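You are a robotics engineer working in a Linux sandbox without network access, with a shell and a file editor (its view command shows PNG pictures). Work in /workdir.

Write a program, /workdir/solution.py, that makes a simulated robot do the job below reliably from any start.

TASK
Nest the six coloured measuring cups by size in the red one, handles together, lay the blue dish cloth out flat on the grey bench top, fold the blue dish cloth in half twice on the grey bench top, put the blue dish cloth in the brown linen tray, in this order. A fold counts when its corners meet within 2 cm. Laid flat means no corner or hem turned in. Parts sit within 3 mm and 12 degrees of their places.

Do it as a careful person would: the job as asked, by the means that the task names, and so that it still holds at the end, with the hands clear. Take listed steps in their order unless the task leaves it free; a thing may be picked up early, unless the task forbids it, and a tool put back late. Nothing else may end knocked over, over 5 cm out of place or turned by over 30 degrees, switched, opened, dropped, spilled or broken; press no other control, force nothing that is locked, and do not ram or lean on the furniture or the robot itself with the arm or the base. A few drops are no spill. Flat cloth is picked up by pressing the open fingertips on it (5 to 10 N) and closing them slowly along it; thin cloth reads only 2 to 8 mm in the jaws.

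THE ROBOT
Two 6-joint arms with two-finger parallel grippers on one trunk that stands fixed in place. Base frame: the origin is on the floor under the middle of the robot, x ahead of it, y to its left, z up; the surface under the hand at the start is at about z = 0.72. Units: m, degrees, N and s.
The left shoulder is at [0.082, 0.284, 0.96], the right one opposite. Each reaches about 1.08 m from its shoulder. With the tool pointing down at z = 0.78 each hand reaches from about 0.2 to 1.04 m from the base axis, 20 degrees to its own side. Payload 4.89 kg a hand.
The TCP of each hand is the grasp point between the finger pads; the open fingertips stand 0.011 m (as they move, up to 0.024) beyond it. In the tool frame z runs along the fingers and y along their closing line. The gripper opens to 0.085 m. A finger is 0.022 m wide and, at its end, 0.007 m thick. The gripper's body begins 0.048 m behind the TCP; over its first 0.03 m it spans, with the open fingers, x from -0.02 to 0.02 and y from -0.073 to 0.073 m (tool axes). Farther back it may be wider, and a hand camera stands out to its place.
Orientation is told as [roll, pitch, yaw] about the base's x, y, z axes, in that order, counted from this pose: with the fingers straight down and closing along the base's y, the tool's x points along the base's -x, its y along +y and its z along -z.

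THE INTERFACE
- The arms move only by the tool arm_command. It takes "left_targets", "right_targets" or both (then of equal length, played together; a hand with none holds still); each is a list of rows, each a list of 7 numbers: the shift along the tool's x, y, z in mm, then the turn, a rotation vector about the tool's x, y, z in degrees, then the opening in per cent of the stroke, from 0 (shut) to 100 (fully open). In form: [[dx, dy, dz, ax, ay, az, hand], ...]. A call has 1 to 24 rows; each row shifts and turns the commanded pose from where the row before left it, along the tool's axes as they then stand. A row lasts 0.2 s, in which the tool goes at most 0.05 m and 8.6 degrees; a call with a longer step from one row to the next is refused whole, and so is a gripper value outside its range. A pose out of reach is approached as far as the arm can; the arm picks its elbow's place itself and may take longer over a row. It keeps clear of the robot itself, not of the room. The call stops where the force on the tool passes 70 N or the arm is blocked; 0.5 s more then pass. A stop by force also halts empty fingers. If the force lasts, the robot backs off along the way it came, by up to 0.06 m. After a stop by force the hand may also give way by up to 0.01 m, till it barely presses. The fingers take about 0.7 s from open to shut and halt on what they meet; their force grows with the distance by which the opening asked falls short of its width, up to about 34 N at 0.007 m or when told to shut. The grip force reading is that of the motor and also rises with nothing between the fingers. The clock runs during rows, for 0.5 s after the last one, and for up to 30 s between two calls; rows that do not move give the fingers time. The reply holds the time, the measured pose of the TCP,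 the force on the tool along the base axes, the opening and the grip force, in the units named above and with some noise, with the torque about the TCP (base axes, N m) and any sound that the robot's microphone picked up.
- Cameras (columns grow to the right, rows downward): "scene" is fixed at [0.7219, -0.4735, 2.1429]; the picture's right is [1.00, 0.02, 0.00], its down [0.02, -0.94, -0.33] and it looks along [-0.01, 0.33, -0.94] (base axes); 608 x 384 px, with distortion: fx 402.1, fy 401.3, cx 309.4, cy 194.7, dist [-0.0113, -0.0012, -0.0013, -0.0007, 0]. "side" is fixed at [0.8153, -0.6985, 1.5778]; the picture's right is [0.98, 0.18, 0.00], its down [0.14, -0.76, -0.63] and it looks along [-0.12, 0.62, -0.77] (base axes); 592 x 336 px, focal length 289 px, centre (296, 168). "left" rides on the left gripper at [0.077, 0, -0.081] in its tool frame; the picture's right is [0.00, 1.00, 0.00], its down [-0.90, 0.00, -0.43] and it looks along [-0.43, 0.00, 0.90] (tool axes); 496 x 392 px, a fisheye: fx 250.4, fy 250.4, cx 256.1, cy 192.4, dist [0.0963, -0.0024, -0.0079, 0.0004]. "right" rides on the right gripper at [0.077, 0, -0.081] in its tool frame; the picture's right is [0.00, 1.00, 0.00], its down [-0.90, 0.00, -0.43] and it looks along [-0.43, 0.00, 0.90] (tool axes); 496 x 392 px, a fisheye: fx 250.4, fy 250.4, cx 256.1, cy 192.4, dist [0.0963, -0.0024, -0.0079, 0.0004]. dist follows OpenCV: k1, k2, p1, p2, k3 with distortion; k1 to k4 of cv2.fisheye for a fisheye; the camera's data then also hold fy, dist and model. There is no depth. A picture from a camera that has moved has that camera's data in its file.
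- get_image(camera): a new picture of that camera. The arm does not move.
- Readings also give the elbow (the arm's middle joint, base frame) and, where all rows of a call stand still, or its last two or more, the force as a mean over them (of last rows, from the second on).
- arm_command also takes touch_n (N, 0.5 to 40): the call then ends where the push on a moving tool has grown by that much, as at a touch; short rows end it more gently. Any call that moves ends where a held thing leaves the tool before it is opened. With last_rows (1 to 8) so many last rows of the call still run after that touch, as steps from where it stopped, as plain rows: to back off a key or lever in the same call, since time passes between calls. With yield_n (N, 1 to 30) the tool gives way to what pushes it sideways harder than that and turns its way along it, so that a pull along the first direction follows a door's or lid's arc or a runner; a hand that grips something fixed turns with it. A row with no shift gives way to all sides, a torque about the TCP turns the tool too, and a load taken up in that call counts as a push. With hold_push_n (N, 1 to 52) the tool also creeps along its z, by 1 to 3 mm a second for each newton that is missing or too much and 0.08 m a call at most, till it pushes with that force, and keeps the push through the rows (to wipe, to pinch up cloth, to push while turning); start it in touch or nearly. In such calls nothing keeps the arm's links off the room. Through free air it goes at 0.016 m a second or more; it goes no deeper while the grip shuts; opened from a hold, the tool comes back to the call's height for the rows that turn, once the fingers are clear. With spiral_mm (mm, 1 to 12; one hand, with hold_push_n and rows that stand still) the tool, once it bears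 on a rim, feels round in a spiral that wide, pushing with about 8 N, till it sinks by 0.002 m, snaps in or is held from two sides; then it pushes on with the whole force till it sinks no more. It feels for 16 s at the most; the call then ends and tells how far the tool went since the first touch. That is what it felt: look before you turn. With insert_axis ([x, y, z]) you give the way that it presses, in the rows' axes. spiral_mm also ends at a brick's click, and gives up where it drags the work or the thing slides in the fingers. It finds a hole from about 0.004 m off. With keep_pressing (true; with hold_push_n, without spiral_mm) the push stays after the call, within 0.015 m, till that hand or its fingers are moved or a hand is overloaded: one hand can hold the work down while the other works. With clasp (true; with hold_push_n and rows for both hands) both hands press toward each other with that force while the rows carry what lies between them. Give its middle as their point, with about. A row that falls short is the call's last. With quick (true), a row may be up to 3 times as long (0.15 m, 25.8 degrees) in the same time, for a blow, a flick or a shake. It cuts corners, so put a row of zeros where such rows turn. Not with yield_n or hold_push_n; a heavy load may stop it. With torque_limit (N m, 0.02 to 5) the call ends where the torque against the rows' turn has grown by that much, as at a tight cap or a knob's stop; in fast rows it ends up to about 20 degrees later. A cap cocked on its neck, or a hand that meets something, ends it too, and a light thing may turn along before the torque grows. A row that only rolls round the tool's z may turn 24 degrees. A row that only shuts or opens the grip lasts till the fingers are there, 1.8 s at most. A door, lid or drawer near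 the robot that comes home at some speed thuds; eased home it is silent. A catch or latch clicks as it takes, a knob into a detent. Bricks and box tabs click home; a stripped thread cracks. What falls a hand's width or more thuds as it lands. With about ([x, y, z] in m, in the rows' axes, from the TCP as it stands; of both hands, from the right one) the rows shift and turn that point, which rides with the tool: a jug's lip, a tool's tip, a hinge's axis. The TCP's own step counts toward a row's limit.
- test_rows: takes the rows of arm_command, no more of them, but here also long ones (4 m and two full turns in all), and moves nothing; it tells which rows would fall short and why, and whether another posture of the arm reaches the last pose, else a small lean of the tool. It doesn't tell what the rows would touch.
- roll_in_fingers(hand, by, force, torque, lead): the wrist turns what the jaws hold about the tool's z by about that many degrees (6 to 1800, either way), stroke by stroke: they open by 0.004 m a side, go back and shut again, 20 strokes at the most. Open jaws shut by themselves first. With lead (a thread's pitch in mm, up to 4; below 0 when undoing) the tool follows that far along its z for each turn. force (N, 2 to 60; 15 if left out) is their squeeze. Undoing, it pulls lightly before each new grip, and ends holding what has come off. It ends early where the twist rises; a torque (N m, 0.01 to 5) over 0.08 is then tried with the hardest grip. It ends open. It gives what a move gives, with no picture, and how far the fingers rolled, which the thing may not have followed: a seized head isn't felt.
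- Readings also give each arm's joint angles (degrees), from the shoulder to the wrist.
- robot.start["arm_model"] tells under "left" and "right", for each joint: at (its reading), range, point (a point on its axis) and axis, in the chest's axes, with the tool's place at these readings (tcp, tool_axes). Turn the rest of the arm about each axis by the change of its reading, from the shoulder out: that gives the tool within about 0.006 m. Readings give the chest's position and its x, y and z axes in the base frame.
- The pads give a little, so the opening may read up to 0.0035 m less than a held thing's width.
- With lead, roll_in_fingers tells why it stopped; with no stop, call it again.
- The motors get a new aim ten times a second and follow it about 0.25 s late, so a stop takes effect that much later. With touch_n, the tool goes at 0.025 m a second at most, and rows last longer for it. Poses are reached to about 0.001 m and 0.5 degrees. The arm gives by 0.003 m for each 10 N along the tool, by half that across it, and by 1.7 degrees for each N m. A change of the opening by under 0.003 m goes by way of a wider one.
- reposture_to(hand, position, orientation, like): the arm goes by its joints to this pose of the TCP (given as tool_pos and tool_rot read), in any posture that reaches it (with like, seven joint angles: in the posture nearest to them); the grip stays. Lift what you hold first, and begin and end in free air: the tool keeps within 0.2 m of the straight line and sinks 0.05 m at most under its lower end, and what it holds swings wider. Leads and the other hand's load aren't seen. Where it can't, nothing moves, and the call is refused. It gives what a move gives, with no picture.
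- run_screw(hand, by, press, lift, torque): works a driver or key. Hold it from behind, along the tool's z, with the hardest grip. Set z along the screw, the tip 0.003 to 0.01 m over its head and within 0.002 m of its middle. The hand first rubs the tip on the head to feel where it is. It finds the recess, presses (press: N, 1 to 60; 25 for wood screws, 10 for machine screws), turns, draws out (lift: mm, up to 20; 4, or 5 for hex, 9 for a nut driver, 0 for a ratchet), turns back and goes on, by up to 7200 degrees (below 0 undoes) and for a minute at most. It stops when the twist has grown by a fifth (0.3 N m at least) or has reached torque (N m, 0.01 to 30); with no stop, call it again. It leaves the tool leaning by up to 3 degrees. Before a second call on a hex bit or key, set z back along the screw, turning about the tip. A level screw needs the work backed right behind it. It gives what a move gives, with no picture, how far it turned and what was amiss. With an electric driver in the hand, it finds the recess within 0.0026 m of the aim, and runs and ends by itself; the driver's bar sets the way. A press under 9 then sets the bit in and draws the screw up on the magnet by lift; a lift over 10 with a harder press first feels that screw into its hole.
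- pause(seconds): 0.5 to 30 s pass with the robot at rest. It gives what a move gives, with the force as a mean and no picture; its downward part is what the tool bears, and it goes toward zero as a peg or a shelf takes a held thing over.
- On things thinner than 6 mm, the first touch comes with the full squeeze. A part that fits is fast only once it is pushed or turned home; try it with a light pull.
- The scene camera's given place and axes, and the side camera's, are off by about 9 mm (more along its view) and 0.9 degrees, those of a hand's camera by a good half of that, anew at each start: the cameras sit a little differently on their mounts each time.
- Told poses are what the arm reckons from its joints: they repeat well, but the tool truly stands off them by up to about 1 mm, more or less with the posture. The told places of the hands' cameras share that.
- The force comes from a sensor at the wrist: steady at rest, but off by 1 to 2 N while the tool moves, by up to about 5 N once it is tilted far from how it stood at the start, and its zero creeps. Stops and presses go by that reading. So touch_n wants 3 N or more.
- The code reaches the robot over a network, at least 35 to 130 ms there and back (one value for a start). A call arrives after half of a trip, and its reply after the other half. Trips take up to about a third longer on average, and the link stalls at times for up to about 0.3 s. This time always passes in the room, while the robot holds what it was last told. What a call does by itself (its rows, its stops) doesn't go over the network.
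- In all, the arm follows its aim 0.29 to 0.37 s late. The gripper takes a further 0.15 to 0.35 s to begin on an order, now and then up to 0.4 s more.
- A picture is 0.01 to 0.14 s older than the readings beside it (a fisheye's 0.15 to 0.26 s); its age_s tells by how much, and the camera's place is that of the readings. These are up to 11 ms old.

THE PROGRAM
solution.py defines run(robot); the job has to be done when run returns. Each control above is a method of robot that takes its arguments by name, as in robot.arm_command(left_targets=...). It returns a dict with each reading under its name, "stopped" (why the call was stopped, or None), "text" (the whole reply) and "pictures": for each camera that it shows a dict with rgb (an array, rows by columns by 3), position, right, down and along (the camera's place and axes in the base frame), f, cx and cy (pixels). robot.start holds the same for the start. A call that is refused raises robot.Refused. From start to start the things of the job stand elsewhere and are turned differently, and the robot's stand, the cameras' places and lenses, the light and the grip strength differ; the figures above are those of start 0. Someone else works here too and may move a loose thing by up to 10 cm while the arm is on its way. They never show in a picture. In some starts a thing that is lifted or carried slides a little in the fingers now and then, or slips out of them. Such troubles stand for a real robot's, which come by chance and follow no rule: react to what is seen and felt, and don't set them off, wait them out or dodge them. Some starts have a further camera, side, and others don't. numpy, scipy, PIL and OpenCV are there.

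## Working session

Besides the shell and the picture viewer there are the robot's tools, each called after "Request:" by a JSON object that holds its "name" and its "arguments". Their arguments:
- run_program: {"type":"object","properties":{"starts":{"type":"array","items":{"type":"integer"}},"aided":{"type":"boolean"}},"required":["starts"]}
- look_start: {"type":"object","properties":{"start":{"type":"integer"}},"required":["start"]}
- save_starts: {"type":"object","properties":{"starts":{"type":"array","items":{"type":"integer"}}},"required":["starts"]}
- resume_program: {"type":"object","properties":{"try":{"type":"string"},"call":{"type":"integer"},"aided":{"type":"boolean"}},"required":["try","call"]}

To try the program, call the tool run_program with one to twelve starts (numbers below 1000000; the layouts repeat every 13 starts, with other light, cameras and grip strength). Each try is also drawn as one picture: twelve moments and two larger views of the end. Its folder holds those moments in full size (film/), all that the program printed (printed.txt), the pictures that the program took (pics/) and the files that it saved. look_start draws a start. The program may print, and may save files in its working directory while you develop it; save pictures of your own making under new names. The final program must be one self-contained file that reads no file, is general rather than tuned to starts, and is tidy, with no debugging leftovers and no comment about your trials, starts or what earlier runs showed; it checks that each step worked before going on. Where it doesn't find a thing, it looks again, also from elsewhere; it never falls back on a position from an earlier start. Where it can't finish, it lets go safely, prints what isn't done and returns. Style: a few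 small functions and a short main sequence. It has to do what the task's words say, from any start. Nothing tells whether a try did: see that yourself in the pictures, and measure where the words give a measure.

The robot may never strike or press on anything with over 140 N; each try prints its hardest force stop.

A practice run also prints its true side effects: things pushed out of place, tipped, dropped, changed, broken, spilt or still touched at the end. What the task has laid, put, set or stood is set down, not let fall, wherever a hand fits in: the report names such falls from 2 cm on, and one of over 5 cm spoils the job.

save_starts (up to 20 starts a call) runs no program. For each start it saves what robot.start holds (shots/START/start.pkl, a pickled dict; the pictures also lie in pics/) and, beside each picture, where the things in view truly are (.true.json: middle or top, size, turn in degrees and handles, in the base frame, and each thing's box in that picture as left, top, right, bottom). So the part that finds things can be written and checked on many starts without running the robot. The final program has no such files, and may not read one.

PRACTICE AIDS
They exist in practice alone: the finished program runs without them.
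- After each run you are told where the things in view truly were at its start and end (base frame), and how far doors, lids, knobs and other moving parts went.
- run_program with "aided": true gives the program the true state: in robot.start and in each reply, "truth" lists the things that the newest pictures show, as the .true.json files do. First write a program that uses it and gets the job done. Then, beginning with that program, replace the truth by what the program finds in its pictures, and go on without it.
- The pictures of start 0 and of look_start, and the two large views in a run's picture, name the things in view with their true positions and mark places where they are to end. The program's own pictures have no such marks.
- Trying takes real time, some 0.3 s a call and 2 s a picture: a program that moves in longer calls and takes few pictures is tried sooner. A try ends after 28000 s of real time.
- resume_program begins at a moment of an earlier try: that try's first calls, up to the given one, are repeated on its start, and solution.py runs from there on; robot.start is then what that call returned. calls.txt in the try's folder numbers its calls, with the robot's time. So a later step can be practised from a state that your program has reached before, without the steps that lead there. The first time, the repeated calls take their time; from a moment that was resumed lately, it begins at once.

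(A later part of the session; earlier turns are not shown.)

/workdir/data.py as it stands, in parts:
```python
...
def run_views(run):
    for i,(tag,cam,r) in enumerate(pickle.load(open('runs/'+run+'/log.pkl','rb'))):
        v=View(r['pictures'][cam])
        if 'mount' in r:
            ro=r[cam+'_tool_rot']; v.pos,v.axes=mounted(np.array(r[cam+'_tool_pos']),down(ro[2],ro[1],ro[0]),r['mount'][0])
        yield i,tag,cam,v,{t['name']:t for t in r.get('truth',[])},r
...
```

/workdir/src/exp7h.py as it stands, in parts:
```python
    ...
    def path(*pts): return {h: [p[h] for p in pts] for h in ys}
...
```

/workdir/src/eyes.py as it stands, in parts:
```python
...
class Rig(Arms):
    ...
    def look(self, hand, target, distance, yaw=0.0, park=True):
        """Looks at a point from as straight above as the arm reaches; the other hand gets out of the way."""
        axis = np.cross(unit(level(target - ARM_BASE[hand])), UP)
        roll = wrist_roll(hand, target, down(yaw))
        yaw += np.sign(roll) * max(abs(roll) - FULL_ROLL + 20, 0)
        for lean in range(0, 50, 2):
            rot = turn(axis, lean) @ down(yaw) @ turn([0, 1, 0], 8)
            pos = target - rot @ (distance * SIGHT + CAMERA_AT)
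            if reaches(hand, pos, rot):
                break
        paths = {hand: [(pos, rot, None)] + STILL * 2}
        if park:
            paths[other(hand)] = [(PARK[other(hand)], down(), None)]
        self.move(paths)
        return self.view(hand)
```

```bash
cd /workdir; sed -i 's/yaw += np.sign(roll)/yaw -= np.sign(roll)/' src/eyes.py; cut -c1-150 runs/022_start26/out.txt; cat src/cloth_see.py src/cloth_do.py src/exp5.py
```

```text
cup 2 yellow fit 0.83 tilt 0 [0.774, 0.216, 0.792] 89 err [-1.4, -1.0, -4.2] -0.0 0
cup 2 green fit 0.97 tilt 88 [0.966, 0.238, 0.759] 75 err [17.5, -4.3, -11.4] -2.0 86
cup 2 blue fit 0.93 tilt 0 [0.722, 0.372, 0.781] -90 err [-1.0, 0.8, -7.5] -0.2 0
cup 2 purple fit 0.54 tilt 0 [0.669, 0.217, 0.782] 90 err [-2.4, -0.8, -6.0] 0.1 0
cup 3 yellow fit 0.98 tilt 0 [0.775, 0.216, 0.794] 89 err [-0.1, -1.5, -1.8] -0.4 0
cup 4 green fit 0.82 tilt 85 [0.975, 0.237, 0.759] 77 err [26.4, -5.1, -11.4] -0.1 86
stand 1 0 0 3.0 96
cup 6 green fit 0.81 tilt 85 [0.976, 0.237, 0.75] 77 err [27.1, -5.5, -20.4] -0.3 86
cup 7 green fit 0.81 tilt 85 [0.976, 0.237, 0.75] 76 err [27.2, -5.3, -19.8] -0.8 86
width 0.0588 [-0.29, -0.37, 0.16]
place [0.6113, 0.0642, 0.7576] 76.9145 0
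set stopped in row 9 (left hand): the force on the tool changed by as much as was asked; the commanded pose now lies on the row's line, as far along a
TRY green False 141.7 0.0588
cup 8 green fit 0.97 tilt 86 [0.611, 0.065, 0.75] 78 err [27.1, -6.4, -20.1] 0.6 86
stand 1 45 85.5668 0.0554 85
cup 10 green fit 0.96 tilt 86 [0.609, 0.067, 0.749] 77 err [26.0, -4.5, -20.6] 0.3 86
width 0.0596 [-0.84, -0.99, -0.16]
place [0.664, 0.07, 0.782] 131.5103 0
set stopped in row 9 (left hand): the force on the tool changed by as much as was asked; the commanded pose now lies on the row's line, as far along a
TRY green False 174.8 0.0596
cup 11 green fit 0.87 tilt 0 [0.665, 0.068, 0.775] 131 err [1.3, -1.4, -1.4] 0.6 0
grip green (0, 0)
cup 12 green fit 0.90 tilt 1 [0.664, 0.069, 0.775] 130 err [0.4, -0.6, -0.9] 0.4 0
width 0.0614 [-0.39, 0.01, 1.4]
held 0.8421 [0.5918, 0.015, 0.191] 0.1426
cup 13 yellow fit 1.00 tilt 0 [0.775, 0.217, 0.796] 89 err [-0.3, -1.0, -0.2] -0.4 0
insert None [0.2161, -0.8239, -0.2704] [-0.3, 0.0, 0.1]
TRY green True 200.5 0.0614
cup 14 green fit 0.97 tilt 6 [0.776, 0.216, 0.8] 89 err [0.4, -2.2, 0.5] -0.3 0
seated [0.6414, -0.1971, 0.6845] 5.7031 0.0498


SIDE = 0.33                            # the cloth's side
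CELL = 0.002                           # grain of the top views
Corner = namedtuple("Corner", "pos hems kind fit")     # hems: along the stripes, then across them


def stripes(across):
    """How blue the cloth is at this distance from the hem that has a blue stripe."""
    return np.clip((0.0128 - np.abs((across + 0.0042 + 0.0198) % 0.0396 - 0.0198)) / 0.004 + 0.5, 0, 1)


def blueness(rgb):
    """From 0 to 1 for each pixel: how much it has the blue of the cloth."""
    logs = np.log(rgb.astype(np.float32) + 6)
    logs -= np.median(logs[::4, ::4].reshape(-1, 3) - logs[::4, ::4, 1].reshape(-1, 1), axis=0)
    tint = np.minimum(logs[..., 2] - logs[..., 0], 3.0 * (logs[..., 1] - logs[..., 0]))
    return np.clip((cv2.GaussianBlur(tint, (0, 0), 0.5) - 0.15) / 0.42, 0, 1)


def disc(radius):
    size = 2 * int(round(radius / CELL)) + 1
    return cv2.getStructuringElement(cv2.MORPH_ELLIPSE, (size, size))


class TopView:
    """The cloth as seen from straight above, on a grid round a point of the bench."""

    def __init__(self, view, middle, reach=0.32):
        count = int(reach / CELL)
        self.origin = np.asarray(middle, float) - [count * CELL, count * CELL, 0]
        self.points = self.place(np.stack(np.mgrid[:2 * count + 1, :2 * count + 1], -1))
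        blue = view.sample(self.points, blueness(view.rgb))
        solid = cv2.morphologyEx((blue > 0.6).astype(np.uint8), cv2.MORPH_OPEN, np.ones((2, 2), np.uint8))
        labels, count = ndimage.label(cv2.morphologyEx(solid, cv2.MORPH_CLOSE, disc(0.014)))
        sizes = np.bincount(labels.ravel(), minlength=2)[1:]
        self.mask = ndimage.binary_fill_holes(labels == 1 + sizes.argmax())
        self.blue = blue * cv2.dilate(self.mask.astype(np.uint8), disc(0.024))
        self.area = self.mask.sum() * CELL ** 2
        self.body = self.points[self.mask]

    def place(self, cells):
        cells = np.asarray(cells, float)
        return self.origin + np.concatenate([cells * CELL, np.zeros_like(cells[..., :1])], -1)

    def at(self, points, image=None):
        cells = (np.asarray(points) - self.origin)[..., 1::-1] / CELL
        return value_at(self.blue if image is None else image, cells)


def corner_pattern(along, across, kind):
    """Expected blue and its weight round a corner, by the distances from its two hems."""
    inside = np.clip(along / 0.004 + 0.5, 0, 1) * np.clip(across / 0.004 + 0.5, 0, 1)
    weight = (np.minimum(along, across) > -0.028) & (np.maximum(along, across) < 0.075) & (along + across < 0.095)
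    return inside * stripes(SIDE - across if kind else across), weight * (0.4 + (np.hypot(along, across) < 0.04))


def refine_corner(top, pos, angle, kind, hand):
    """The corner nearest to a rough guess, with how well it fits (1 is perfect)."""
    along, across = np.meshgrid(*[np.arange(-0.027, 0.075, CELL)] * 2)
    blue, weight = corner_pattern(along, across, kind)
    along, across, blue, weight = (v[weight > 0] for v in (along, across, blue, weight))
    soft = cv2.GaussianBlur(top.blue, (0, 0), 0.6)

    def hems(x):
        return heading(np.degrees(x[2])), heading(np.degrees(x[2]) + 90 * hand)

    def misfit(x):
        first, second = hems(x)
        return top.at([x[0], x[1], 0] + along[:, None] * first + across[:, None] * second, soft) - blue

    x, left = solve(misfit, np.array([pos[0], pos[1], np.radians(angle)]), 0.5, rounds=6)
    return Corner(np.array([x[0], x[1], pos[2]]), hems(x), kind, 1 - np.average(left ** 2, weights=weight) / 0.25)


def find_corners(top, least=0.6):
    """The corners that lie open on the bench, best first."""
    rows, cols = np.nonzero(top.mask)
    if not len(rows):
        return []
    padded = np.pad(top.blue, 60)[rows.min():rows.max() + 121, cols.min():cols.max() + 121][::2, ::2]
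    offsets = np.stack(np.mgrid[-22:23, -22:23], -1) * 2 * CELL
    scores, guesses = [], []
    for angle, kind, hand in itertools.product(range(0, 360, 6), (0, 1), (1, -1)):
        blue, weight = corner_pattern(offsets @ heading(angle)[:2], offsets @ heading(angle + 90 * hand)[:2], kind)
        error = (cv2.matchTemplate(padded ** 2, weight.astype(np.float32), cv2.TM_CCORR) + np.sum(weight * blue ** 2)
                 - 2 * cv2.matchTemplate(padded, (weight * blue).astype(np.float32), cv2.TM_CCORR))
        scores.append(1 - error / weight.sum() / 0.25)
        guesses.append((angle, kind, hand))
    best, which = np.max(scores, axis=0), np.argmax(scores, axis=0)
    peaks = np.argwhere((best == ndimage.maximum_filter(best, 9)) & (best > least - 0.15))
    corners = [refine_corner(top, top.place(2 * cell + [rows.min() - 16, cols.min() - 16]), *guesses[which[tuple(cell)]])
               for cell in peaks]
    kept = []
    for corner in sorted(corners, key=lambda c: -c.fit):
        if corner.fit > least and all(np.linalg.norm(corner.pos - c.pos) > 0.05 for c in kept):
            kept.append(corner)
    return kept


def find_tips(top):
    """The points where the cloth's outline sticks out, as (place, direction into the cloth, bluntness)."""
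    outline = max(cv2.findContours(top.mask.astype(np.uint8), cv2.RETR_EXTERNAL, cv2.CHAIN_APPROX_NONE)[0], key=len)
    cells = outline[:, 0, ::-1]
    window = disc(0.05).astype(np.float32)
    cover = cv2.filter2D(top.mask.astype(np.float32), -1, window / window.sum())[cells[:, 0], cells[:, 1]]
    tips = []
    for i in np.argsort(cover):
        place = top.place(cells[i])
        if cover[i] < 0.52 and all(np.linalg.norm(place - tip[0]) > 0.06 for tip in tips):
            near = top.body[np.linalg.norm(top.body - place, axis=1) < 0.055]
            tips.append((place, unit(near.mean(axis=0) - place), cover[i]))
    return tips


# A pinch: where the fingers meet, the way from the outer to the inner finger, the gap to start from,
# the way that the cloth's body lies (for a corner), and how promising it is.
Grip = namedtuple("Grip", "pos inward gap body worth")
PINCH_GAP = 0.05


def corner_grip(corner, hem):
    """A pinch that closes along one hem of a corner."""
    along, body = corner.hems[hem], corner.hems[1 - hem]
    return Grip(corner.pos + (0.006 + PINCH_GAP) * along + 0.008 * body, along, PINCH_GAP, body, corner.fit)


def tip_grip(place, inward, bluntness):
    return Grip(place + 0.03 * inward, inward, 0.044, None, 1.05 - bluntness)


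def start_of(grip):
    """Where the TCP begins a pinch: a corner is drawn in towards the inner finger, which stays in place."""
    return grip.pos - grip.inward * grip.gap / 2 * (grip.body is not None)


def pinch_axes(hand, grip, final_yaw=0.0):
    """Tool axes for a pinch, such that the hand has the final yaw once the cloth is spanned along y."""
    yaw = bearing(grip.inward) + 90 * OUTWARD[hand] + final_yaw
    if grip.body is None:
        yaw = wrap(2 * yaw) / 2
    return leaned(hand, grip.pos + 0.06 * UP, down(yaw), grip.inward, 24)


def tip_pose(place, rot, gap, height=0.0):
    """The TCP's position with the fingertips' lowest edge that high over a place."""
    return place + (height + 0.011 * abs(rot[2, 0])) * UP - tip_reach(gap) * rot[:, 2]


def pinch(rig, grips, axes, force=7):
    """Presses the open fingertips on the cloth and closes them; tells whether each hand has caught it."""
    rig.move({h: [(tip_pose(start_of(g), axes[h], g.gap, 0.10), axes[h], g.gap),
                  (tip_pose(start_of(g), axes[h], g.gap, 0.006), None, None)] for h, g in grips.items()})
    paths = {}
    for h, g in grips.items():
        shift = g.pos - start_of(g)
        paths[h] = STILL * 3 + [(rig.pos(h) + shift * np.clip((i - 1) / 8, 0, 1), None, g.gap * max(1 - i / 8, 0))
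                                for i in range(1, 10)] + STILL
    rig.move(paths, hold_push_n=force)
    say('pinch', {h: (rig.width(h), rig.pos(h).tolist(), rig.force(h).tolist()) for h in grips}, rig.now['time_s'], rig.now['stopped'])
    return {h: rig.width(h) > 0.0006 for h in grips}


def spread_open(rig, grips, force=3):
    """Opens the pinches while pressing lightly, so that the outer fingers smooth the corners out."""
    paths = {}
    for h in grips:
        out = rig.rot(h)[:, 1] * np.sign(rig.rot(h)[1, 1]) * OUTWARD[h] * PINCH_GAP / 2
        paths[h] = STILL * 2 + [(rig.pos(h) + out * np.clip((i - 1) / 6, 0, 1), None, PINCH_GAP * min(i / 6, 1))
                                for i in range(1, 8)]
    rig.move(paths, hold_push_n=force)
    rig.move({h: [(rig.pos(h) + 0.09 * UP, None, None)] for h in grips})


def usable(hand, grip, bench):
    """Whether a hand can make this pinch, on the bench top and clear of the tray."""
    rot = pinch_axes(hand, grip)
    fingers = [start_of(grip) + s * grip.inward * (grip.gap / 2 + 0.007) + t * np.cross(UP, grip.inward)
               for s in (-1, 1) for t in (-0.011, 0.011)]
    return reaches(hand, grip.pos + 0.06 * UP, rot) and all(bench.free(p) > 0.001 for p in fingers)


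def corner_pairs(corners):
    """Pairs of pinches on two corners that look like the ends of one hem."""
    for a, b in itertools.permutations(corners, 2):
        way, span = unit(b.pos - a.pos), np.linalg.norm(b.pos - a.pos)
        for hem in (0, 1):
            straight = min(a.hems[hem] @ way, -b.hems[hem] @ way)
            if 0.2 < span < SIDE + 0.02 and straight > 0.6 and a.hems[1 - hem] @ b.hems[1 - hem] > 0:
                worth = 0.4 + 0.2 * straight + 0.1 * ((a.kind == b.kind) == (hem == 0))
                yield {"left": corner_grip(a, hem), "right": corner_grip(b, hem)}, worth


def choose_grips(top, corners, bench, held):
    """The most promising two pinches for opening the cloth further; held are the places last let go of."""
    tips = [tip_grip(*tip) for tip in find_tips(top)]
    tips += [Grip(c.pos + 0.022 * (c.hems[0] + c.hems[1]), unit(c.hems[0] + c.hems[1]), 0.044, None, c.fit)
             for c in corners]
    pairs = list(corner_pairs(corners)) + [({"left": a, "right": b}, 0) for a, b in itertools.permutations(tips, 2)]

    def promise(pair):
        grips, worth = pair
        apart = grips["left"].pos - grips["right"].pos
        again = sum(np.linalg.norm(g.pos - p) < 0.09 for g in grips.values() for p in held)
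        return (worth + sum(g.worth for g in grips.values()) - 0.25 * again + 0.1 * unit(apart)[1]
                + min(np.linalg.norm(apart), 0.24) - 5 * max(np.linalg.norm(apart) - SIDE, 0))

    for grips, _ in sorted(pairs, key=promise, reverse=True):
        if (grips["left"].pos[1] > grips["right"].pos[1] and all(usable(h, g, bench) for h, g in grips.items())
                and room_between({h: (g.pos, pinch_axes(h, g)) for h, g in grips.items()}) > 0.01):
            return grips


def both(bench, x, height, span, pitch=0.0, gap=None):
    """A waypoint for each hand, side by side over the lane with the fingertips at x and that high."""
    points = {}
    for h in HANDS:
        tip = np.array([x, bench.lane + OUTWARD[h] * span / 2, bench.z + height])
        rot = down(0, pitch)
        for _ in range(2):
            rot = leaned(h, tip - 0.024 * rot[:, 2], down(0, pitch), np.array([0.0, 1.0, 0.0]))
        points[h] = (tip - 0.024 * rot[:, 2], rot, gap)
    return points


def together(*points):
    return {h: [p[h] for p in points] for h in HANDS}


def pull_taut(rig, most):
    """Parts the hands until the cloth between them is taut; gives their distance."""
    span = rig.pos("left")[1] - rig.pos("right")[1]
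    if span < most - 0.005:
        stopped = rig.move({h: [(rig.pos(h) + [0, OUTWARD[h] * (most - span) / 2, 0], None, None)] for h in HANDS},
                           step=0.003, touch_n=3)
        span = rig.pos("left")[1] - rig.pos("right")[1]
        say('taut', span, stopped, rig.force('left'), rig.force('right'))
        span -= 0.012 * bool(stopped)
    return span
class Bench:
    def __init__(self, rig):
        b = thing(rig, 'grey bench top')['top']; self.z = 0.72; self.edge = b[0] - 0.345
        tr = thing(rig, 'linen tray'); a = np.radians(tr['yaw'])
        self.tray, self.tray_yaw = np.array(tr['top']), tr['yaw']
        self.board = b[1] + 0.1675 if thing(rig, 'drying board') is None else thing(rig, 'drying board')['centre'][1] - 0.1675
        self.lane = (self.board + tr['top'][1] + 0.11 * (abs(np.cos(a)) + abs(np.sin(a)))) / 2
    def free(self, p):
        d = p - self.tray
        return min(max(abs(d @ heading(self.tray_yaw)), abs(d @ heading(self.tray_yaw + 90))) - 0.11, p[0] - self.edge + 0.012)
def sides(c):
    oc = np.array(c['own_corners'])
    return np.round(np.linalg.norm(oc - np.roll(oc, 1, 0), axis=1), 3)
def see(rig, bench, x, tag):
    mid = np.array([x, bench.lane, bench.z + 0.001])
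    v = rig.look('right', mid, 0.5)
    top = TopView(v, mid); cs = find_corners(top, 0.8)
    im = draw(v, top, cs); c = cloth(rig)
    say('SEE', tag, rig.now['time_s'], 'open', c['lies_open'], sides(c), c['own_corners'], 'area', top.area / SIDE ** 2, [(k.kind, round(float(k.fit), 2), k.pos[:2].round(3).tolist()) for k in cs])
    return top, cs, im
def lay(rig, bench, grips, away, var):
    exact = grips['left'].body is not None
    span = min(np.linalg.norm(grips['left'].pos - grips['right'].pos), 0.28)
    e = bench.edge
    up = {h: (rig.pos(h) + 0.12 * UP, None, None) for h in HANDS}
    x = e + 0.05 if away else 0.88
    rig.move(together(up, both(bench, x, 0.37 if exact else 0.42, span - 0.01)), step=0.04)
    span = pull_taut(rig, 0.235 if exact else 0.28)
    if 'side' in rig.robot.start['pictures']: snap(rig, 'side', 'hang')
    if away:
        far = max(e + 0.335, 0.84)
        if exact:
            rig.move(together(both(bench, e - 0.04, 0.36, span), both(bench, e - 0.04, 0.27, span), both(bench, e + 0.12, 0.19, span), both(bench, far - 0.06, 0.05, span), both(bench, far, 0.006, span)), step=0.035)
        else:
            rig.move(together(both(bench, e - 0.05, 0.42, span), both(bench, e - 0.05, 0.25, span), both(bench, e + 0.12, 0.13, span), both(bench, e + 0.46, 0.05, span), both(bench, e + 0.36, 0.03, span)), step=0.04)
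    else:
        near = max(e + 0.02, 0.50)
        if var == 0:
            rig.move(together(both(bench, x, 0.34, span), both(bench, near + 0.08, 0.08, span), both(bench, near, 0.006, span)), step=0.03)
        elif var == 1:
            rig.move(together(both(bench, x + 0.06, 0.36, span), both(bench, x + 0.06, 0.36, span)))
            rig.move(together(both(bench, x - 0.06, 0.33, span), both(bench, near + 0.12, 0.12, span)), step=0.12, spin=20, quick=True)
            rig.move(together(both(bench, near + 0.05, 0.05, span), both(bench, near, 0.006, span)), step=0.03)
        else:
            rig.move(together(both(bench, x + 0.08, 0.36, span), both(bench, x - 0.1, 0.28, span), both(bench, near + 0.08, 0.12, span), both(bench, near, 0.006, span)), step=0.049)
    say('laid', away, exact, var, span, [rig.width(h) for h in HANDS])
    held = [level(rig.pos(h)) + bench.z * UP for h in HANDS]
    if exact:
        spread_open(rig, grips)
    else:
        rig.move({h: [(None, None, 0.045), (rig.pos(h) + 0.09 * UP, None, None)] for h in HANDS})
    return held
def run(robot):
    t0 = time.time()
    rig = Rig(robot); bench = Bench(rig)
    var = int(robot.start['left_tool_pos'][0] * 1e4) % 3
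    say('edge', bench.edge, 'lane', bench.lane, rig.mount)
    held = []; x = max(bench.edge + 0.2, 0.65)
    for n in range(5):
        top, cs, im = see(rig, bench, x, n)
        grips = choose_grips(top, cs, bench, held) if n < 4 else None
        mark(im, top, grips, 'p%d' % n)
        if grips is None or sides(cloth(rig)).min() > 0.322 and n > 2: break
        ok = pinch(rig, grips, {h: pinch_axes(h, g) for h, g in grips.items()})
        if not all(ok.values()):
            rig.move({h: [(None, None, 0.045), (rig.pos(h) + 0.09 * UP, None, None)] for h in HANDS})
            held = [grips[h].pos for h in HANDS if not ok[h]]
            continue
        g = grips['left']
        away = True if g.body is None else np.cross(g.inward, g.body)[2] < 0
        held = lay(rig, bench, grips, away, var)
    print(round(time.time() - t0))
```

```bash
cd /workdir; cat > t7.py <<'EOF'
from data import *
import sys,os
ims=[]
for run in sorted(glob.glob('runs/008_*')):
    for i,tag,cam,v,T,r in run_views(os.path.basename(run)):
        if cam=='right': ims.append(v.rgb[...,::-1]); break
cv2.imwrite('view/a.png',np.vstack([np.hstack(ims[:4]),np.hstack(ims[4:8])]))
EOF
python t7.py
```

```text
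(no output)
```

View /workdir/view/a.png

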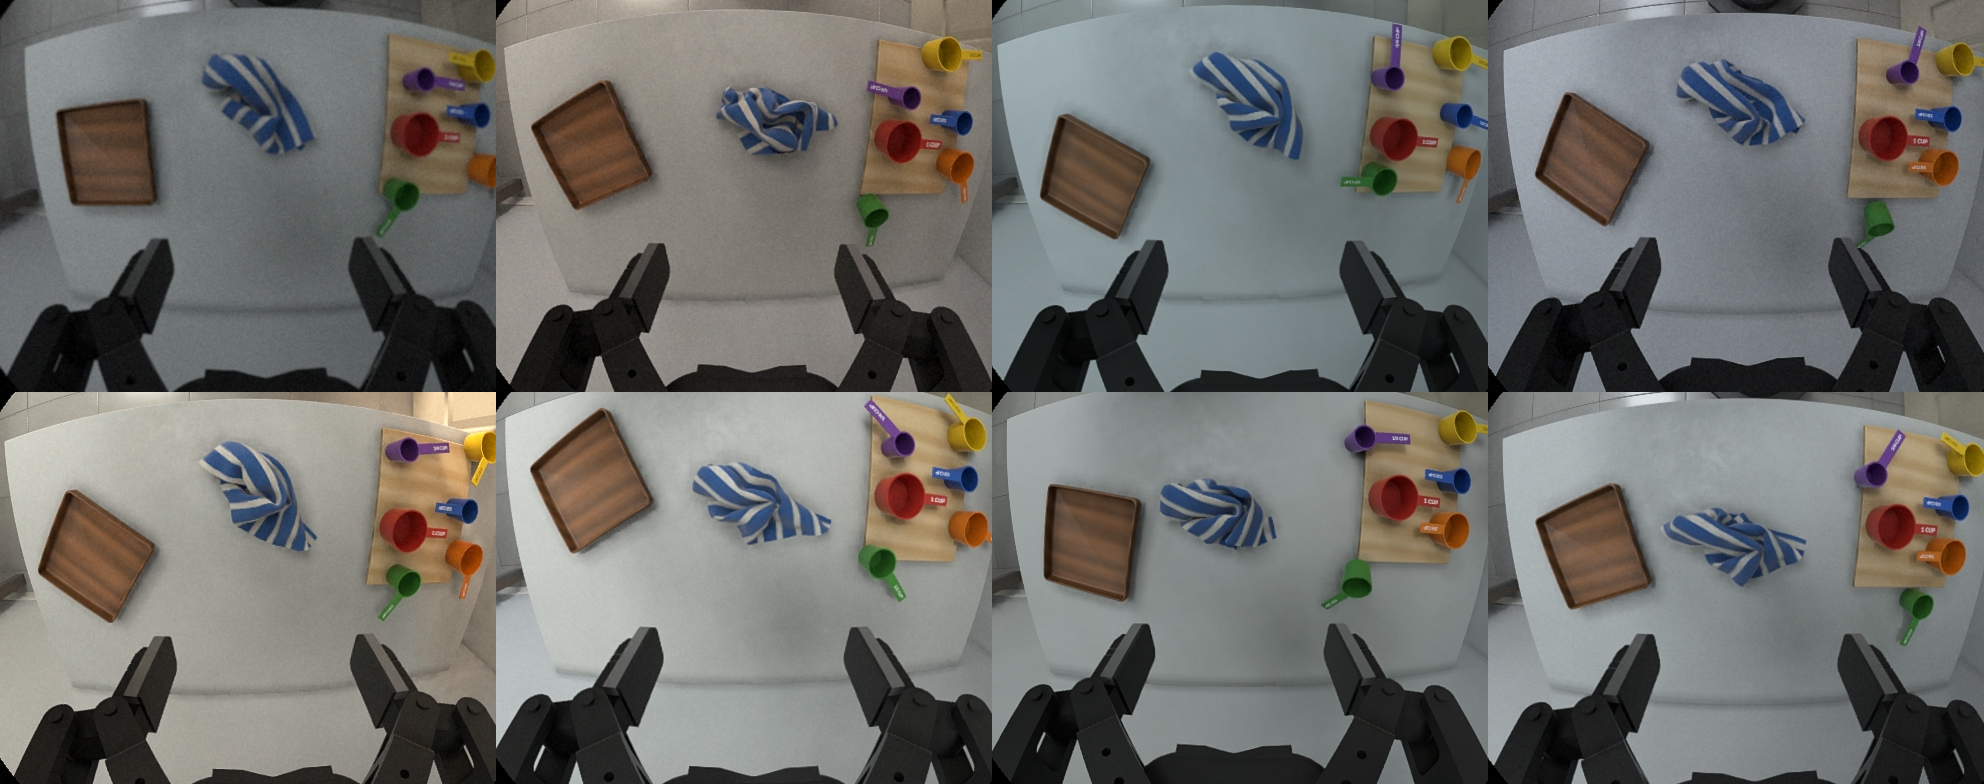

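```bash
cd /workdir; cat tops.py; python tops.py view/a.png 0.85 '*' runs/008_*
```

```text
import sys,glob,cv2,numpy as np
# tops.py OUT SCALE pattern rundirs : one row per run
out,scale,pat=sys.argv[1],float(sys.argv[2]),sys.argv[3]
rows=[]
for d in sys.argv[4:]:
    fs=sorted(f for p in pat.split(',') for f in glob.glob(d+'/top_*_'+p+'.png')); r=[]
    for f in fs:
        im=cv2.resize(cv2.imread(f),(int(281*scale),)*2,interpolation=cv2.INTER_AREA)
        cv2.putText(im,d.split('start')[-1]+' '+f.split('top_')[-1][:-4],(2,12),0,0.42,(0,0,255),1); r.append(im)
    if r: rows.append(np.hstack(r))
W=1900; lines=[]
for r in rows:
    for k in range(0,r.shape[1],W//r.shape[0]*r.shape[0]):
        part=r[:,k:k+W//r.shape[0]*r.shape[0]]
        if lines and lines[-1].shape[1]+part.shape[1]+8<=W and k==0: lines[-1]=np.hstack([lines[-1],np.full((part.shape[0],8,3),255,np.uint8),part])
        else: lines.append(part)
w=max(l.shape[1] for l in lines)
cv2.imwrite(out,np.vstack([np.pad(l,((0,2),(0,w-l.shape[1]),(0,0))) for l in lines]))
```

View /workdir/view/a.png

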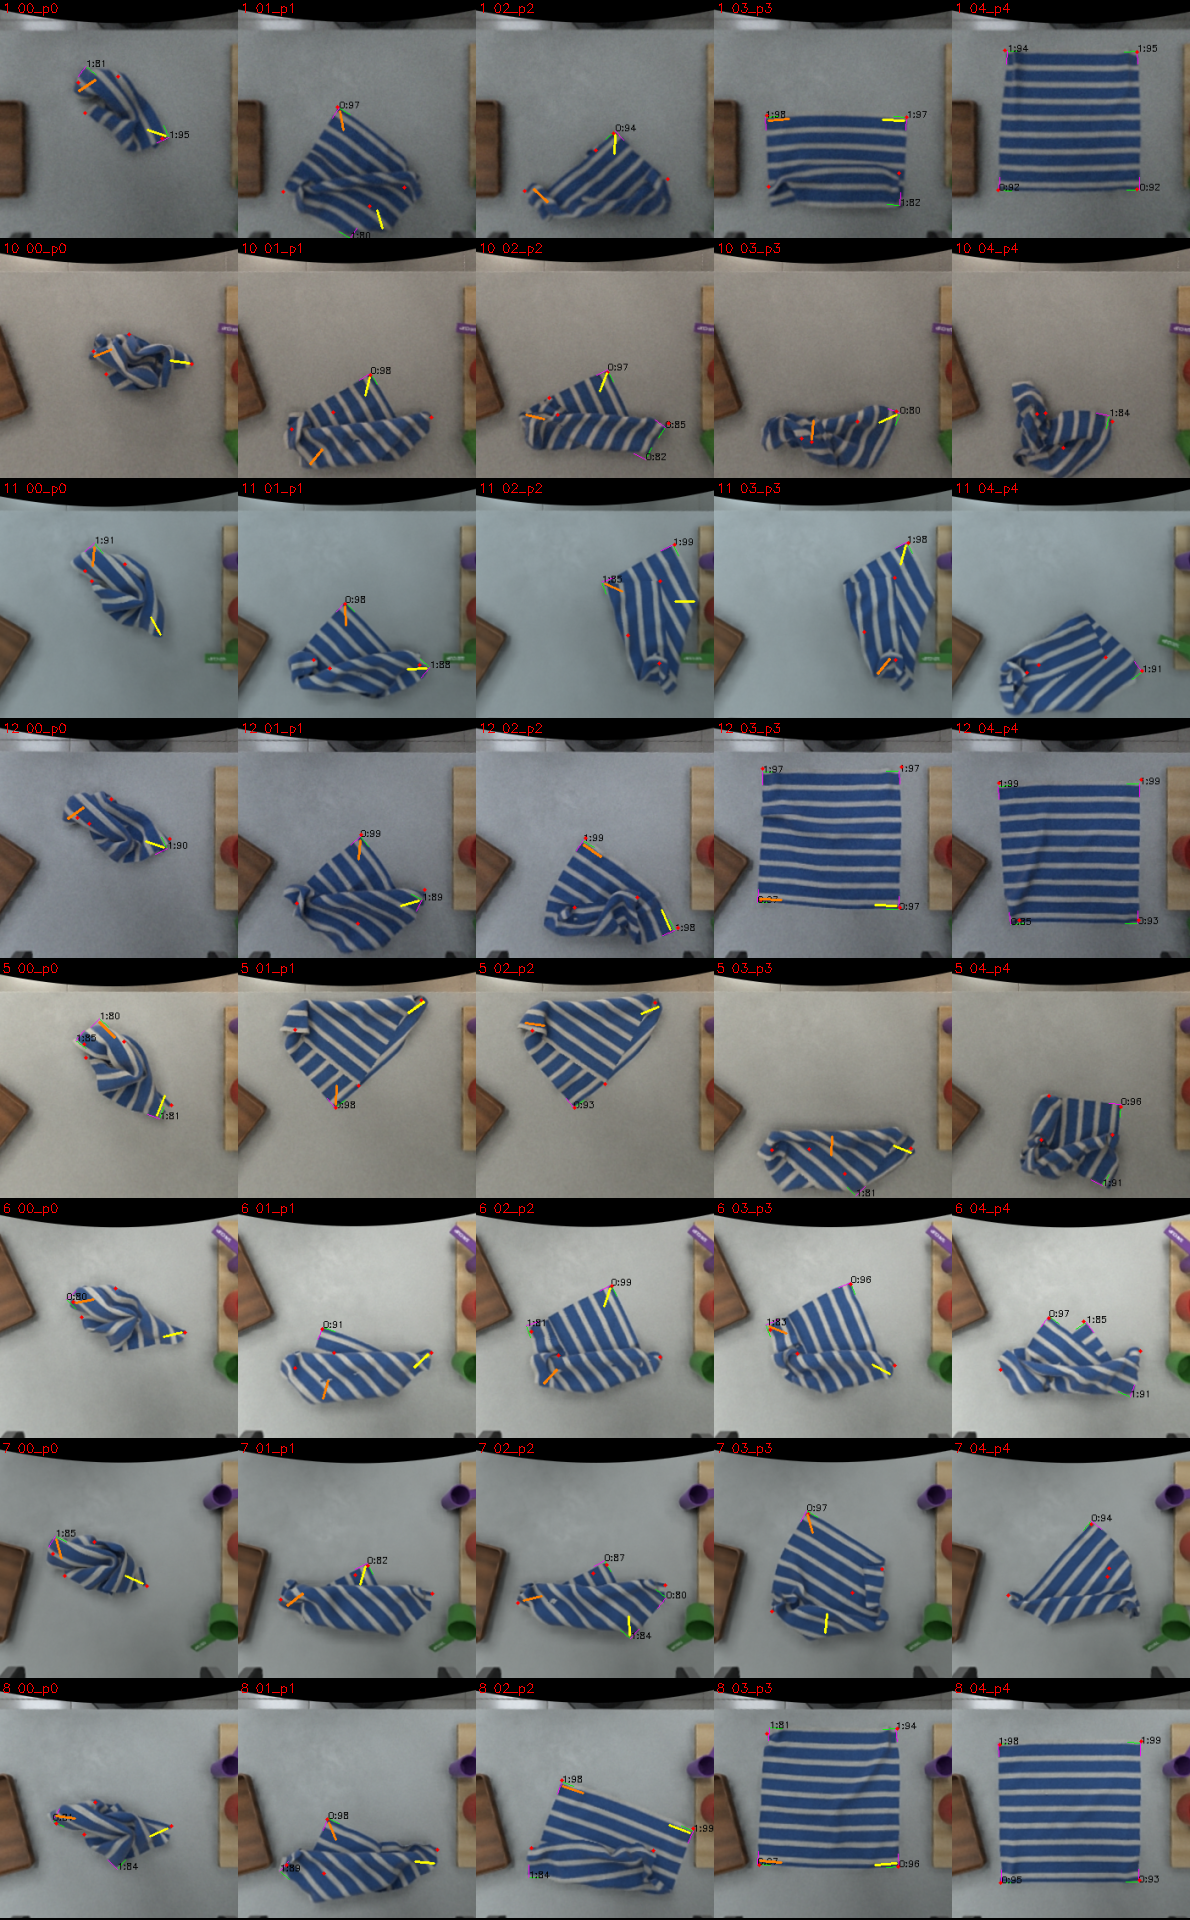

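```bash
cd /workdir; cat src/exp10h.py src/exp10.py src/exp11.py src/exp12.py src/exp13.py src/exp7h.py; sed -n 1,34p src/exp7.py
```

```text
def gaps(rig):
    c = own(rig); return np.round([np.linalg.norm(c[i] - c[j]) for i, j in itertools.combinations(range(4), 2)], 3)
def pair(middle, yaw, half, splay, lean=0.0, gap=0.0, cam=1):
    ahead = heading(yaw); side = np.cross(UP, ahead); out = {}
    for h in HANDS:
        rot = turn(side, -lean) @ turn(ahead, -OUTWARD[h] * splay) @ down(yaw - 90 * OUTWARD[h] * cam)
        out[h] = (tip_pose(middle + OUTWARD[h] * half * side, rot, gap), rot, gap)
    return out
def close(rig, hands, gap, force=7, n=10):
    rig.move({h: STILL * 3 + [(None, None, gap * (1 - i / n)) for i in range(1, n + 1)] + STILL * 2 for h in hands}, hold_push_n=force)
    say('pinch', {h: (rig.width(h), rig.pos(h).tolist(), rig.force(h).tolist()) for h in hands}, rig.now['time_s'], rig.now['stopped'])
def fold(rig, bench, middle, yaw, half, splay, cam, x_end, gap=0.07, lean=35):
    P = lambda m, y, lean=0, gap=0.0: pair(m, y, half, splay, lean, gap, cam)
    at = lambda x, z: np.array([x, bench.lane, bench.z + z])
    rig.move(together(P(middle + 0.1 * UP, yaw, 0, gap), P(middle + 0.006 * UP, yaw, 0, gap)))
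    close(rig, HANDS, gap)
    snap(rig, 'right', 'pinch'); snap(rig, 'left', 'pinch')
    top = middle + 0.16 * UP; start = at(x_end + 0.28, 0.16)
    rig.move(together(P(top, yaw), *[P(top + (start - top) * t, yaw * (1 - t), lean * t * t) for t in np.linspace(0, 1, 13)[1:]]), step=0.025)
    snap(rig, 'side', 'hang')
    rig.move(together(*[P(at(x_end + 0.28 * (1 - t), 0.014 + 0.136 * (1 - t ** 1.8)), 0, lean) for t in np.linspace(0.07, 1, 15)], P(at(x_end, 0.014), 0, lean)), step=0.04)
    snap(rig, 'right', 'down')
    rig.move(together(*[P(at(x_end - dx, z), 0, lean, 0.018) for dx, z in ((0, 0.016), (0, 0.016), (0.04, 0.03), (0.05, 0.12))]), step=0.02)
def run(robot):
    rig = fresh(robot); bench = Bench(rig)
    c = own(rig); c[:, 2] = bench.z + 0.002; c = c[np.argsort(-c[:, 1])]
    way = unit(c[:2].mean(0) - c[2:].mean(0))
    fold(rig, bench, c.mean(0) + 0.084 * np.cross(UP, way), bearing(way), 0.058, 16, 1, 0.56)
    top, cs, im = see(rig, bench, 0.64, 'fold2'); mark(im, top, None, 'fold2'); say('GAPS', gaps(rig))
def run(robot):
    robot.start = {**robot.start, **robot.pause(seconds=0.5)}
    rig = Rig.__new__(Rig); Arms.__init__(rig, robot); rig.gap = {h: 0.0 for h in HANDS}
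    def step(d, gap, tag):
        rig.move({h: [(rig.pos(h) + d + (gap - rig.gap[h]) / 2 * rig.rot(h)[:, 1] * np.sign(rig.rot(h)[2, 1]), None, gap)] + STILL for h in HANDS}, step=0.008)
        say(tag, rig.now['stopped'], [(rig.width(h), rig.force(h).tolist()) for h in HANDS])
        snap(rig, 'right', tag)
    step(np.zeros(3), 0.04, 'open')
    step(np.array([-0.06, 0, 0]), 0.04, 'back')
    step(np.array([-0.01, 0, 0.06]), 0.04, 'up')
    rig = fresh(robot); bench = Bench(rig)
    top, cs, im = see(rig, bench, 0.64, 'fold2'); mark(im, top, None, 'fold2'); say('GAPS', gaps(rig))
def scoop(lip, yaw, lean, gap):
    ahead = heading(yaw); rot = turn(np.cross(UP, ahead), -lean) @ down(yaw + 90)
    up = rot[:, 1] * np.sign(rot[:, 1] @ ahead)
    return lip + gap / 2 * up - tip_reach(gap) * rot[:, 2], rot, gap
def into_tray(rig, bench, h='right'):
    yaw = wrap(4 * bench.tray_yaw) / 4; a = heading(yaw); c = level(bench.tray) + 0.725 * UP
    end = c - 0.062 * a + 0.018 * UP; start = c + 0.16 * a + 0.15 * UP
    rig.move({h: [(rig.pos(h) + [0.1, 0, 0.13], None, None), (rig.pos(h) + [0.12, 0, 0.2], None, None), scoop(start + 0.05 * UP, yaw, 35, 0), scoop(start, yaw, 35, 0)] + STILL}, step=0.025)
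    snap(rig, 'side', 'hang')
    rig.move({h: [scoop(level(start + (end - start) * t) + (end[2] + 0.132 * (1 - t ** 1.8)) * UP, yaw, 35, 0) for t in np.linspace(0.08, 1, 12)] + STILL}, step=0.04)
    snap(rig, h, 'down')
    rig.move({h: [scoop(end, yaw, 35, g) for g in (0.015, 0.03, 0.045, 0.045)]})
    rig.go(h, rig.pos(h) - 0.09 * rig.rot(h)[:, 2], step=0.012)
    snap(rig, h, 'back')
def run(robot):
    rig = fresh(robot); bench = Bench(rig); h = 'right'
    nose = np.array([0.531, -0.065, 0.72]); yaw = -3; a = heading(yaw); lean = 45
    lip = nose + 0.008 * a + 0.0065 * UP
    rig.move({h: [scoop(lip - 0.045 * a + 0.08 * UP, yaw, lean, 0.04), scoop(lip - 0.045 * a, yaw, lean, 0.04)]})
    rig.move({h: [scoop(lip, yaw, lean, 0.04)] + STILL}, step=0.01)
    snap(rig, h, 'in'); say(rig.force(h))
    rig.move({h: [scoop(lip, yaw, lean, g) for g in np.linspace(0.035, 0, 8)] + STILL * 2})
    snap(rig, h, 'shut'); say(rig.width(h), rig.force(h))
    into_tray(rig, bench)
    v = rig.look(h, level(bench.tray) + 0.725 * UP, 0.3); say('GAPS', gaps(rig), own(rig))
def scoop(h, lip, yaw, lean, gap, splay=0.0):
    ahead = heading(yaw); rot = turn(np.cross(UP, ahead), -lean) @ turn(ahead, -OUTWARD[h] * splay) @ down(yaw - 90 * OUTWARD[h])
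    up = rot[:, 1] * np.sign(rot[:, 1] @ ahead)
    return lip + gap / 2 * up - tip_reach(gap) * rot[:, 2] + (0.011 * abs(rot[2, 0]) + 0.007 * up[2]) * UP, rot, gap
def into_tray(rig, bench, splay, off, h='right'):
    yaw = wrap(4 * bench.tray_yaw) / 4; a = heading(yaw); c = level(bench.tray) + 0.725 * UP + off * np.cross(UP, a)
    S = lambda p, g=0.0: scoop(h, p, yaw, 35, g, splay)
    end = c - 0.058 * a + 0.012 * UP; start = c + 0.16 * a + 0.14 * UP
    rig.move({h: [(rig.pos(h) + [0.06, 0, 0.1], None, None), (rig.pos(h) + [0.12, 0, 0.2], None, None), S(start + 0.05 * UP), S(start)] + STILL}, step=0.025)
    snap(rig, 'side', 'hang')
    rig.move({h: [S(level(start + (end - start) * t) + (end[2] + 0.128 * (1 - t ** 1.8)) * UP) for t in np.linspace(0.08, 1, 12)] + STILL}, step=0.04)
    snap(rig, h, 'down')
    rig.move({h: [S(end, g) for g in (0.015, 0.03, 0.045, 0.045)]})
    rig.go(h, rig.pos(h) - 0.09 * rig.rot(h)[:, 2], step=0.012)
    snap(rig, h, 'back')
def run(robot):
    rig = fresh(robot); bench = Bench(rig)
    nose = np.array([0.531, -0.065, 0.7215]); yaw = -3; a = heading(yaw); s = np.cross(UP, a)
    A = lambda d, z, g: scoop('left', nose + 0.062 * s + d * a + z * UP, yaw, 35, g, 20)
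    B = lambda d, z, g: scoop('right', nose - 0.015 * s + d * a + z * UP, yaw, 45, g, 18)
    print(room_between({'left': A(0, 0.02, 0), 'right': B(0.03, 0, 0.045)}))
    rig.move({'left': [A(-0.03, 0.08, 0.045), A(-0.03, 0, 0.045)], 'right': [B(-0.05, 0.08, 0.045), B(-0.05, 0.0, 0.045)]})
    rig.move({'left': [A(0.008, 0, 0.045)] + STILL}, step=0.01)
    rig.move({'left': [A(0.008, 0, g) for g in np.linspace(0.04, 0, 8)] + STILL * 2})
    snap(rig, 'right', 'shut'); say(rig.width('left'), rig.force('left'))
    rig.move({'left': [A(0.015, 0.028, 0)] + STILL}, step=0.008)
    snap(rig, 'right', 'up')
    rig.move({'right': [B(0.036, 0.0, 0.045), B(0.038, 0.006, 0.045)] + STILL}, step=0.012)
    snap(rig, 'right', 'in')
    rig.move({'right': [B(0.038, 0.006, g) for g in np.linspace(0.04, 0, 8)] + STILL * 2})
    snap(rig, 'right', 'shut'); say(rig.width('right'), rig.force('right'))
    rig.move({'left': [A(0.015, 0.028, 0.035)] * 3 + [A(-0.04, 0.04, 0.035), A(-0.05, 0.12, 0.035), (PARK['left'], down(), None)]})
    into_tray(rig, bench, 18, -0.015)
    v = rig.look('right', level(bench.tray) + 0.725 * UP, 0.3); say('GAPS', gaps(rig), own(rig))
def gaps(rig):
    c = own(rig); return np.round([np.linalg.norm(c[i] - c[j]) for i, j in itertools.combinations(range(4), 2)], 3)
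def lay_ridge(rig, bench, ys, yaws, x_end, lean=35):
    def at(x, height, pitch, gap=None):
        out = {}
        for h in ys:
            rot = turn([0, -1, 0], pitch) @ down(yaws[h])
            out[h] = (np.array([x, ys[h], bench.z + height]) - 0.024 * rot[:, 2], rot, gap)
        return out
    def path(*pts): return {h: [p[h] for p in pts] for h in ys}
    rig.move({h: [(rig.pos(h) + 0.16 * UP, None, None)] for h in ys}, step=0.025)
    rig.move(path(at(x_end + 0.3, 0.165, lean), at(x_end + 0.3, 0.165, lean)), step=0.025)
    snap(rig, 'side', 'hang')
    rig.move(path(*[at(x_end + 0.3 * (1 - t), 0.014 + 0.14 * (1 - t ** 1.8), lean) for t in np.linspace(0.07, 1, 15)], at(x_end, 0.014, lean)), step=0.04)
    snap(rig, 'side', 'down')
    for h in ys: snap(rig, h, 'down')
    rig.move(path(at(x_end, 0.016, lean, 0.018), at(x_end, 0.016, lean), at(x_end - 0.04, 0.03, lean), at(x_end - 0.05, 0.12, lean)), step=0.02)
def gaps(rig):
    c = own(rig); return np.round([np.linalg.norm(c[i] - c[j]) for i, j in itertools.combinations(range(4), 2)], 3)
def lay_ridge(rig, bench, ys, yaws, x_end, lean=35):
    def at(x, height, pitch, gap=None):
        out = {}
        for h in ys:
            rot = turn([0, -1, 0], pitch) @ down(yaws[h])
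            out[h] = (np.array([x, ys[h], bench.z + height]) - 0.024 * rot[:, 2], rot, gap)
        return out
    def path(*pts): return {h: [p[h] for p in pts] for h in ys}
    rig.move({h: [(rig.pos(h) + 0.17 * UP, None, None)] for h in ys}, step=0.025)
    rig.move(path(at(x_end + 0.26, 0.175, 10)), step=0.025)
    snap(rig, 'side', 'hang')
    rig.move(path(at(x_end + 0.2, 0.135, 20), at(x_end + 0.06, 0.05, lean), at(x_end, 0.014, lean), at(x_end, 0.014, lean)), step=0.025)
    snap(rig, 'side', 'down')
    for h in ys: snap(rig, h, 'down')
    rig.move(path(at(x_end, 0.016, lean, 0.018), at(x_end, 0.016, lean), at(x_end - 0.04, 0.03, lean), at(x_end - 0.05, 0.12, lean)), step=0.02)
def run(robot):
    rig = fresh(robot); bench = Bench(rig)
    c = own(rig); c[:, 2] = bench.z + 0.001
    c = c[np.argsort(-c[:, 0])]; far = c[:2][np.argsort(-c[:2, 1])]; near = c[2:][np.argsort(-c[2:, 1])]
    mids = (far + near) / 2
    grips = {h: Grip(mids[i] + 0.033 * unit(mids[1 - i] - mids[i]), unit(far[i] - near[i]), 0.05, None, 1) for i, h in enumerate(HANDS)}
    yaws = {h: -90 * OUTWARD[h] for h in HANDS}
    pinch(rig, grips, {h: down(bearing(g.inward) + yaws[h]) for h, g in grips.items()})
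    snap(rig, 'left', 'pinch')
    lay_ridge(rig, bench, {h: bench.lane + OUTWARD[h] * 0.131 for h in HANDS}, yaws, 0.56)
    top, cs, im = see(rig, bench, 0.64, 'fold1'); mark(im, top, None, 'fold1'); say('GAPS', gaps(rig))
    c = own(rig); c[:, 2] = bench.z + 0.002; c = c[np.argsort(-c[:, 1])]
    way = unit(c[:2].mean(0) - c[2:].mean(0)); g = Grip(c.mean(0) + 0.07 * np.cross(UP, way), way, 0.05, None, 1)
    pinch(rig, {'right': g}, {'right': down(bearing(way) - 90)})
    snap(rig, 'right', 'pinch')
    lay_ridge(rig, bench, {'right': bench.lane}, {'right': 90}, 0.56)
    top, cs, im = see(rig, bench, 0.64, 'fold2'); mark(im, top, None, 'fold2'); say('GAPS', gaps(rig))
```

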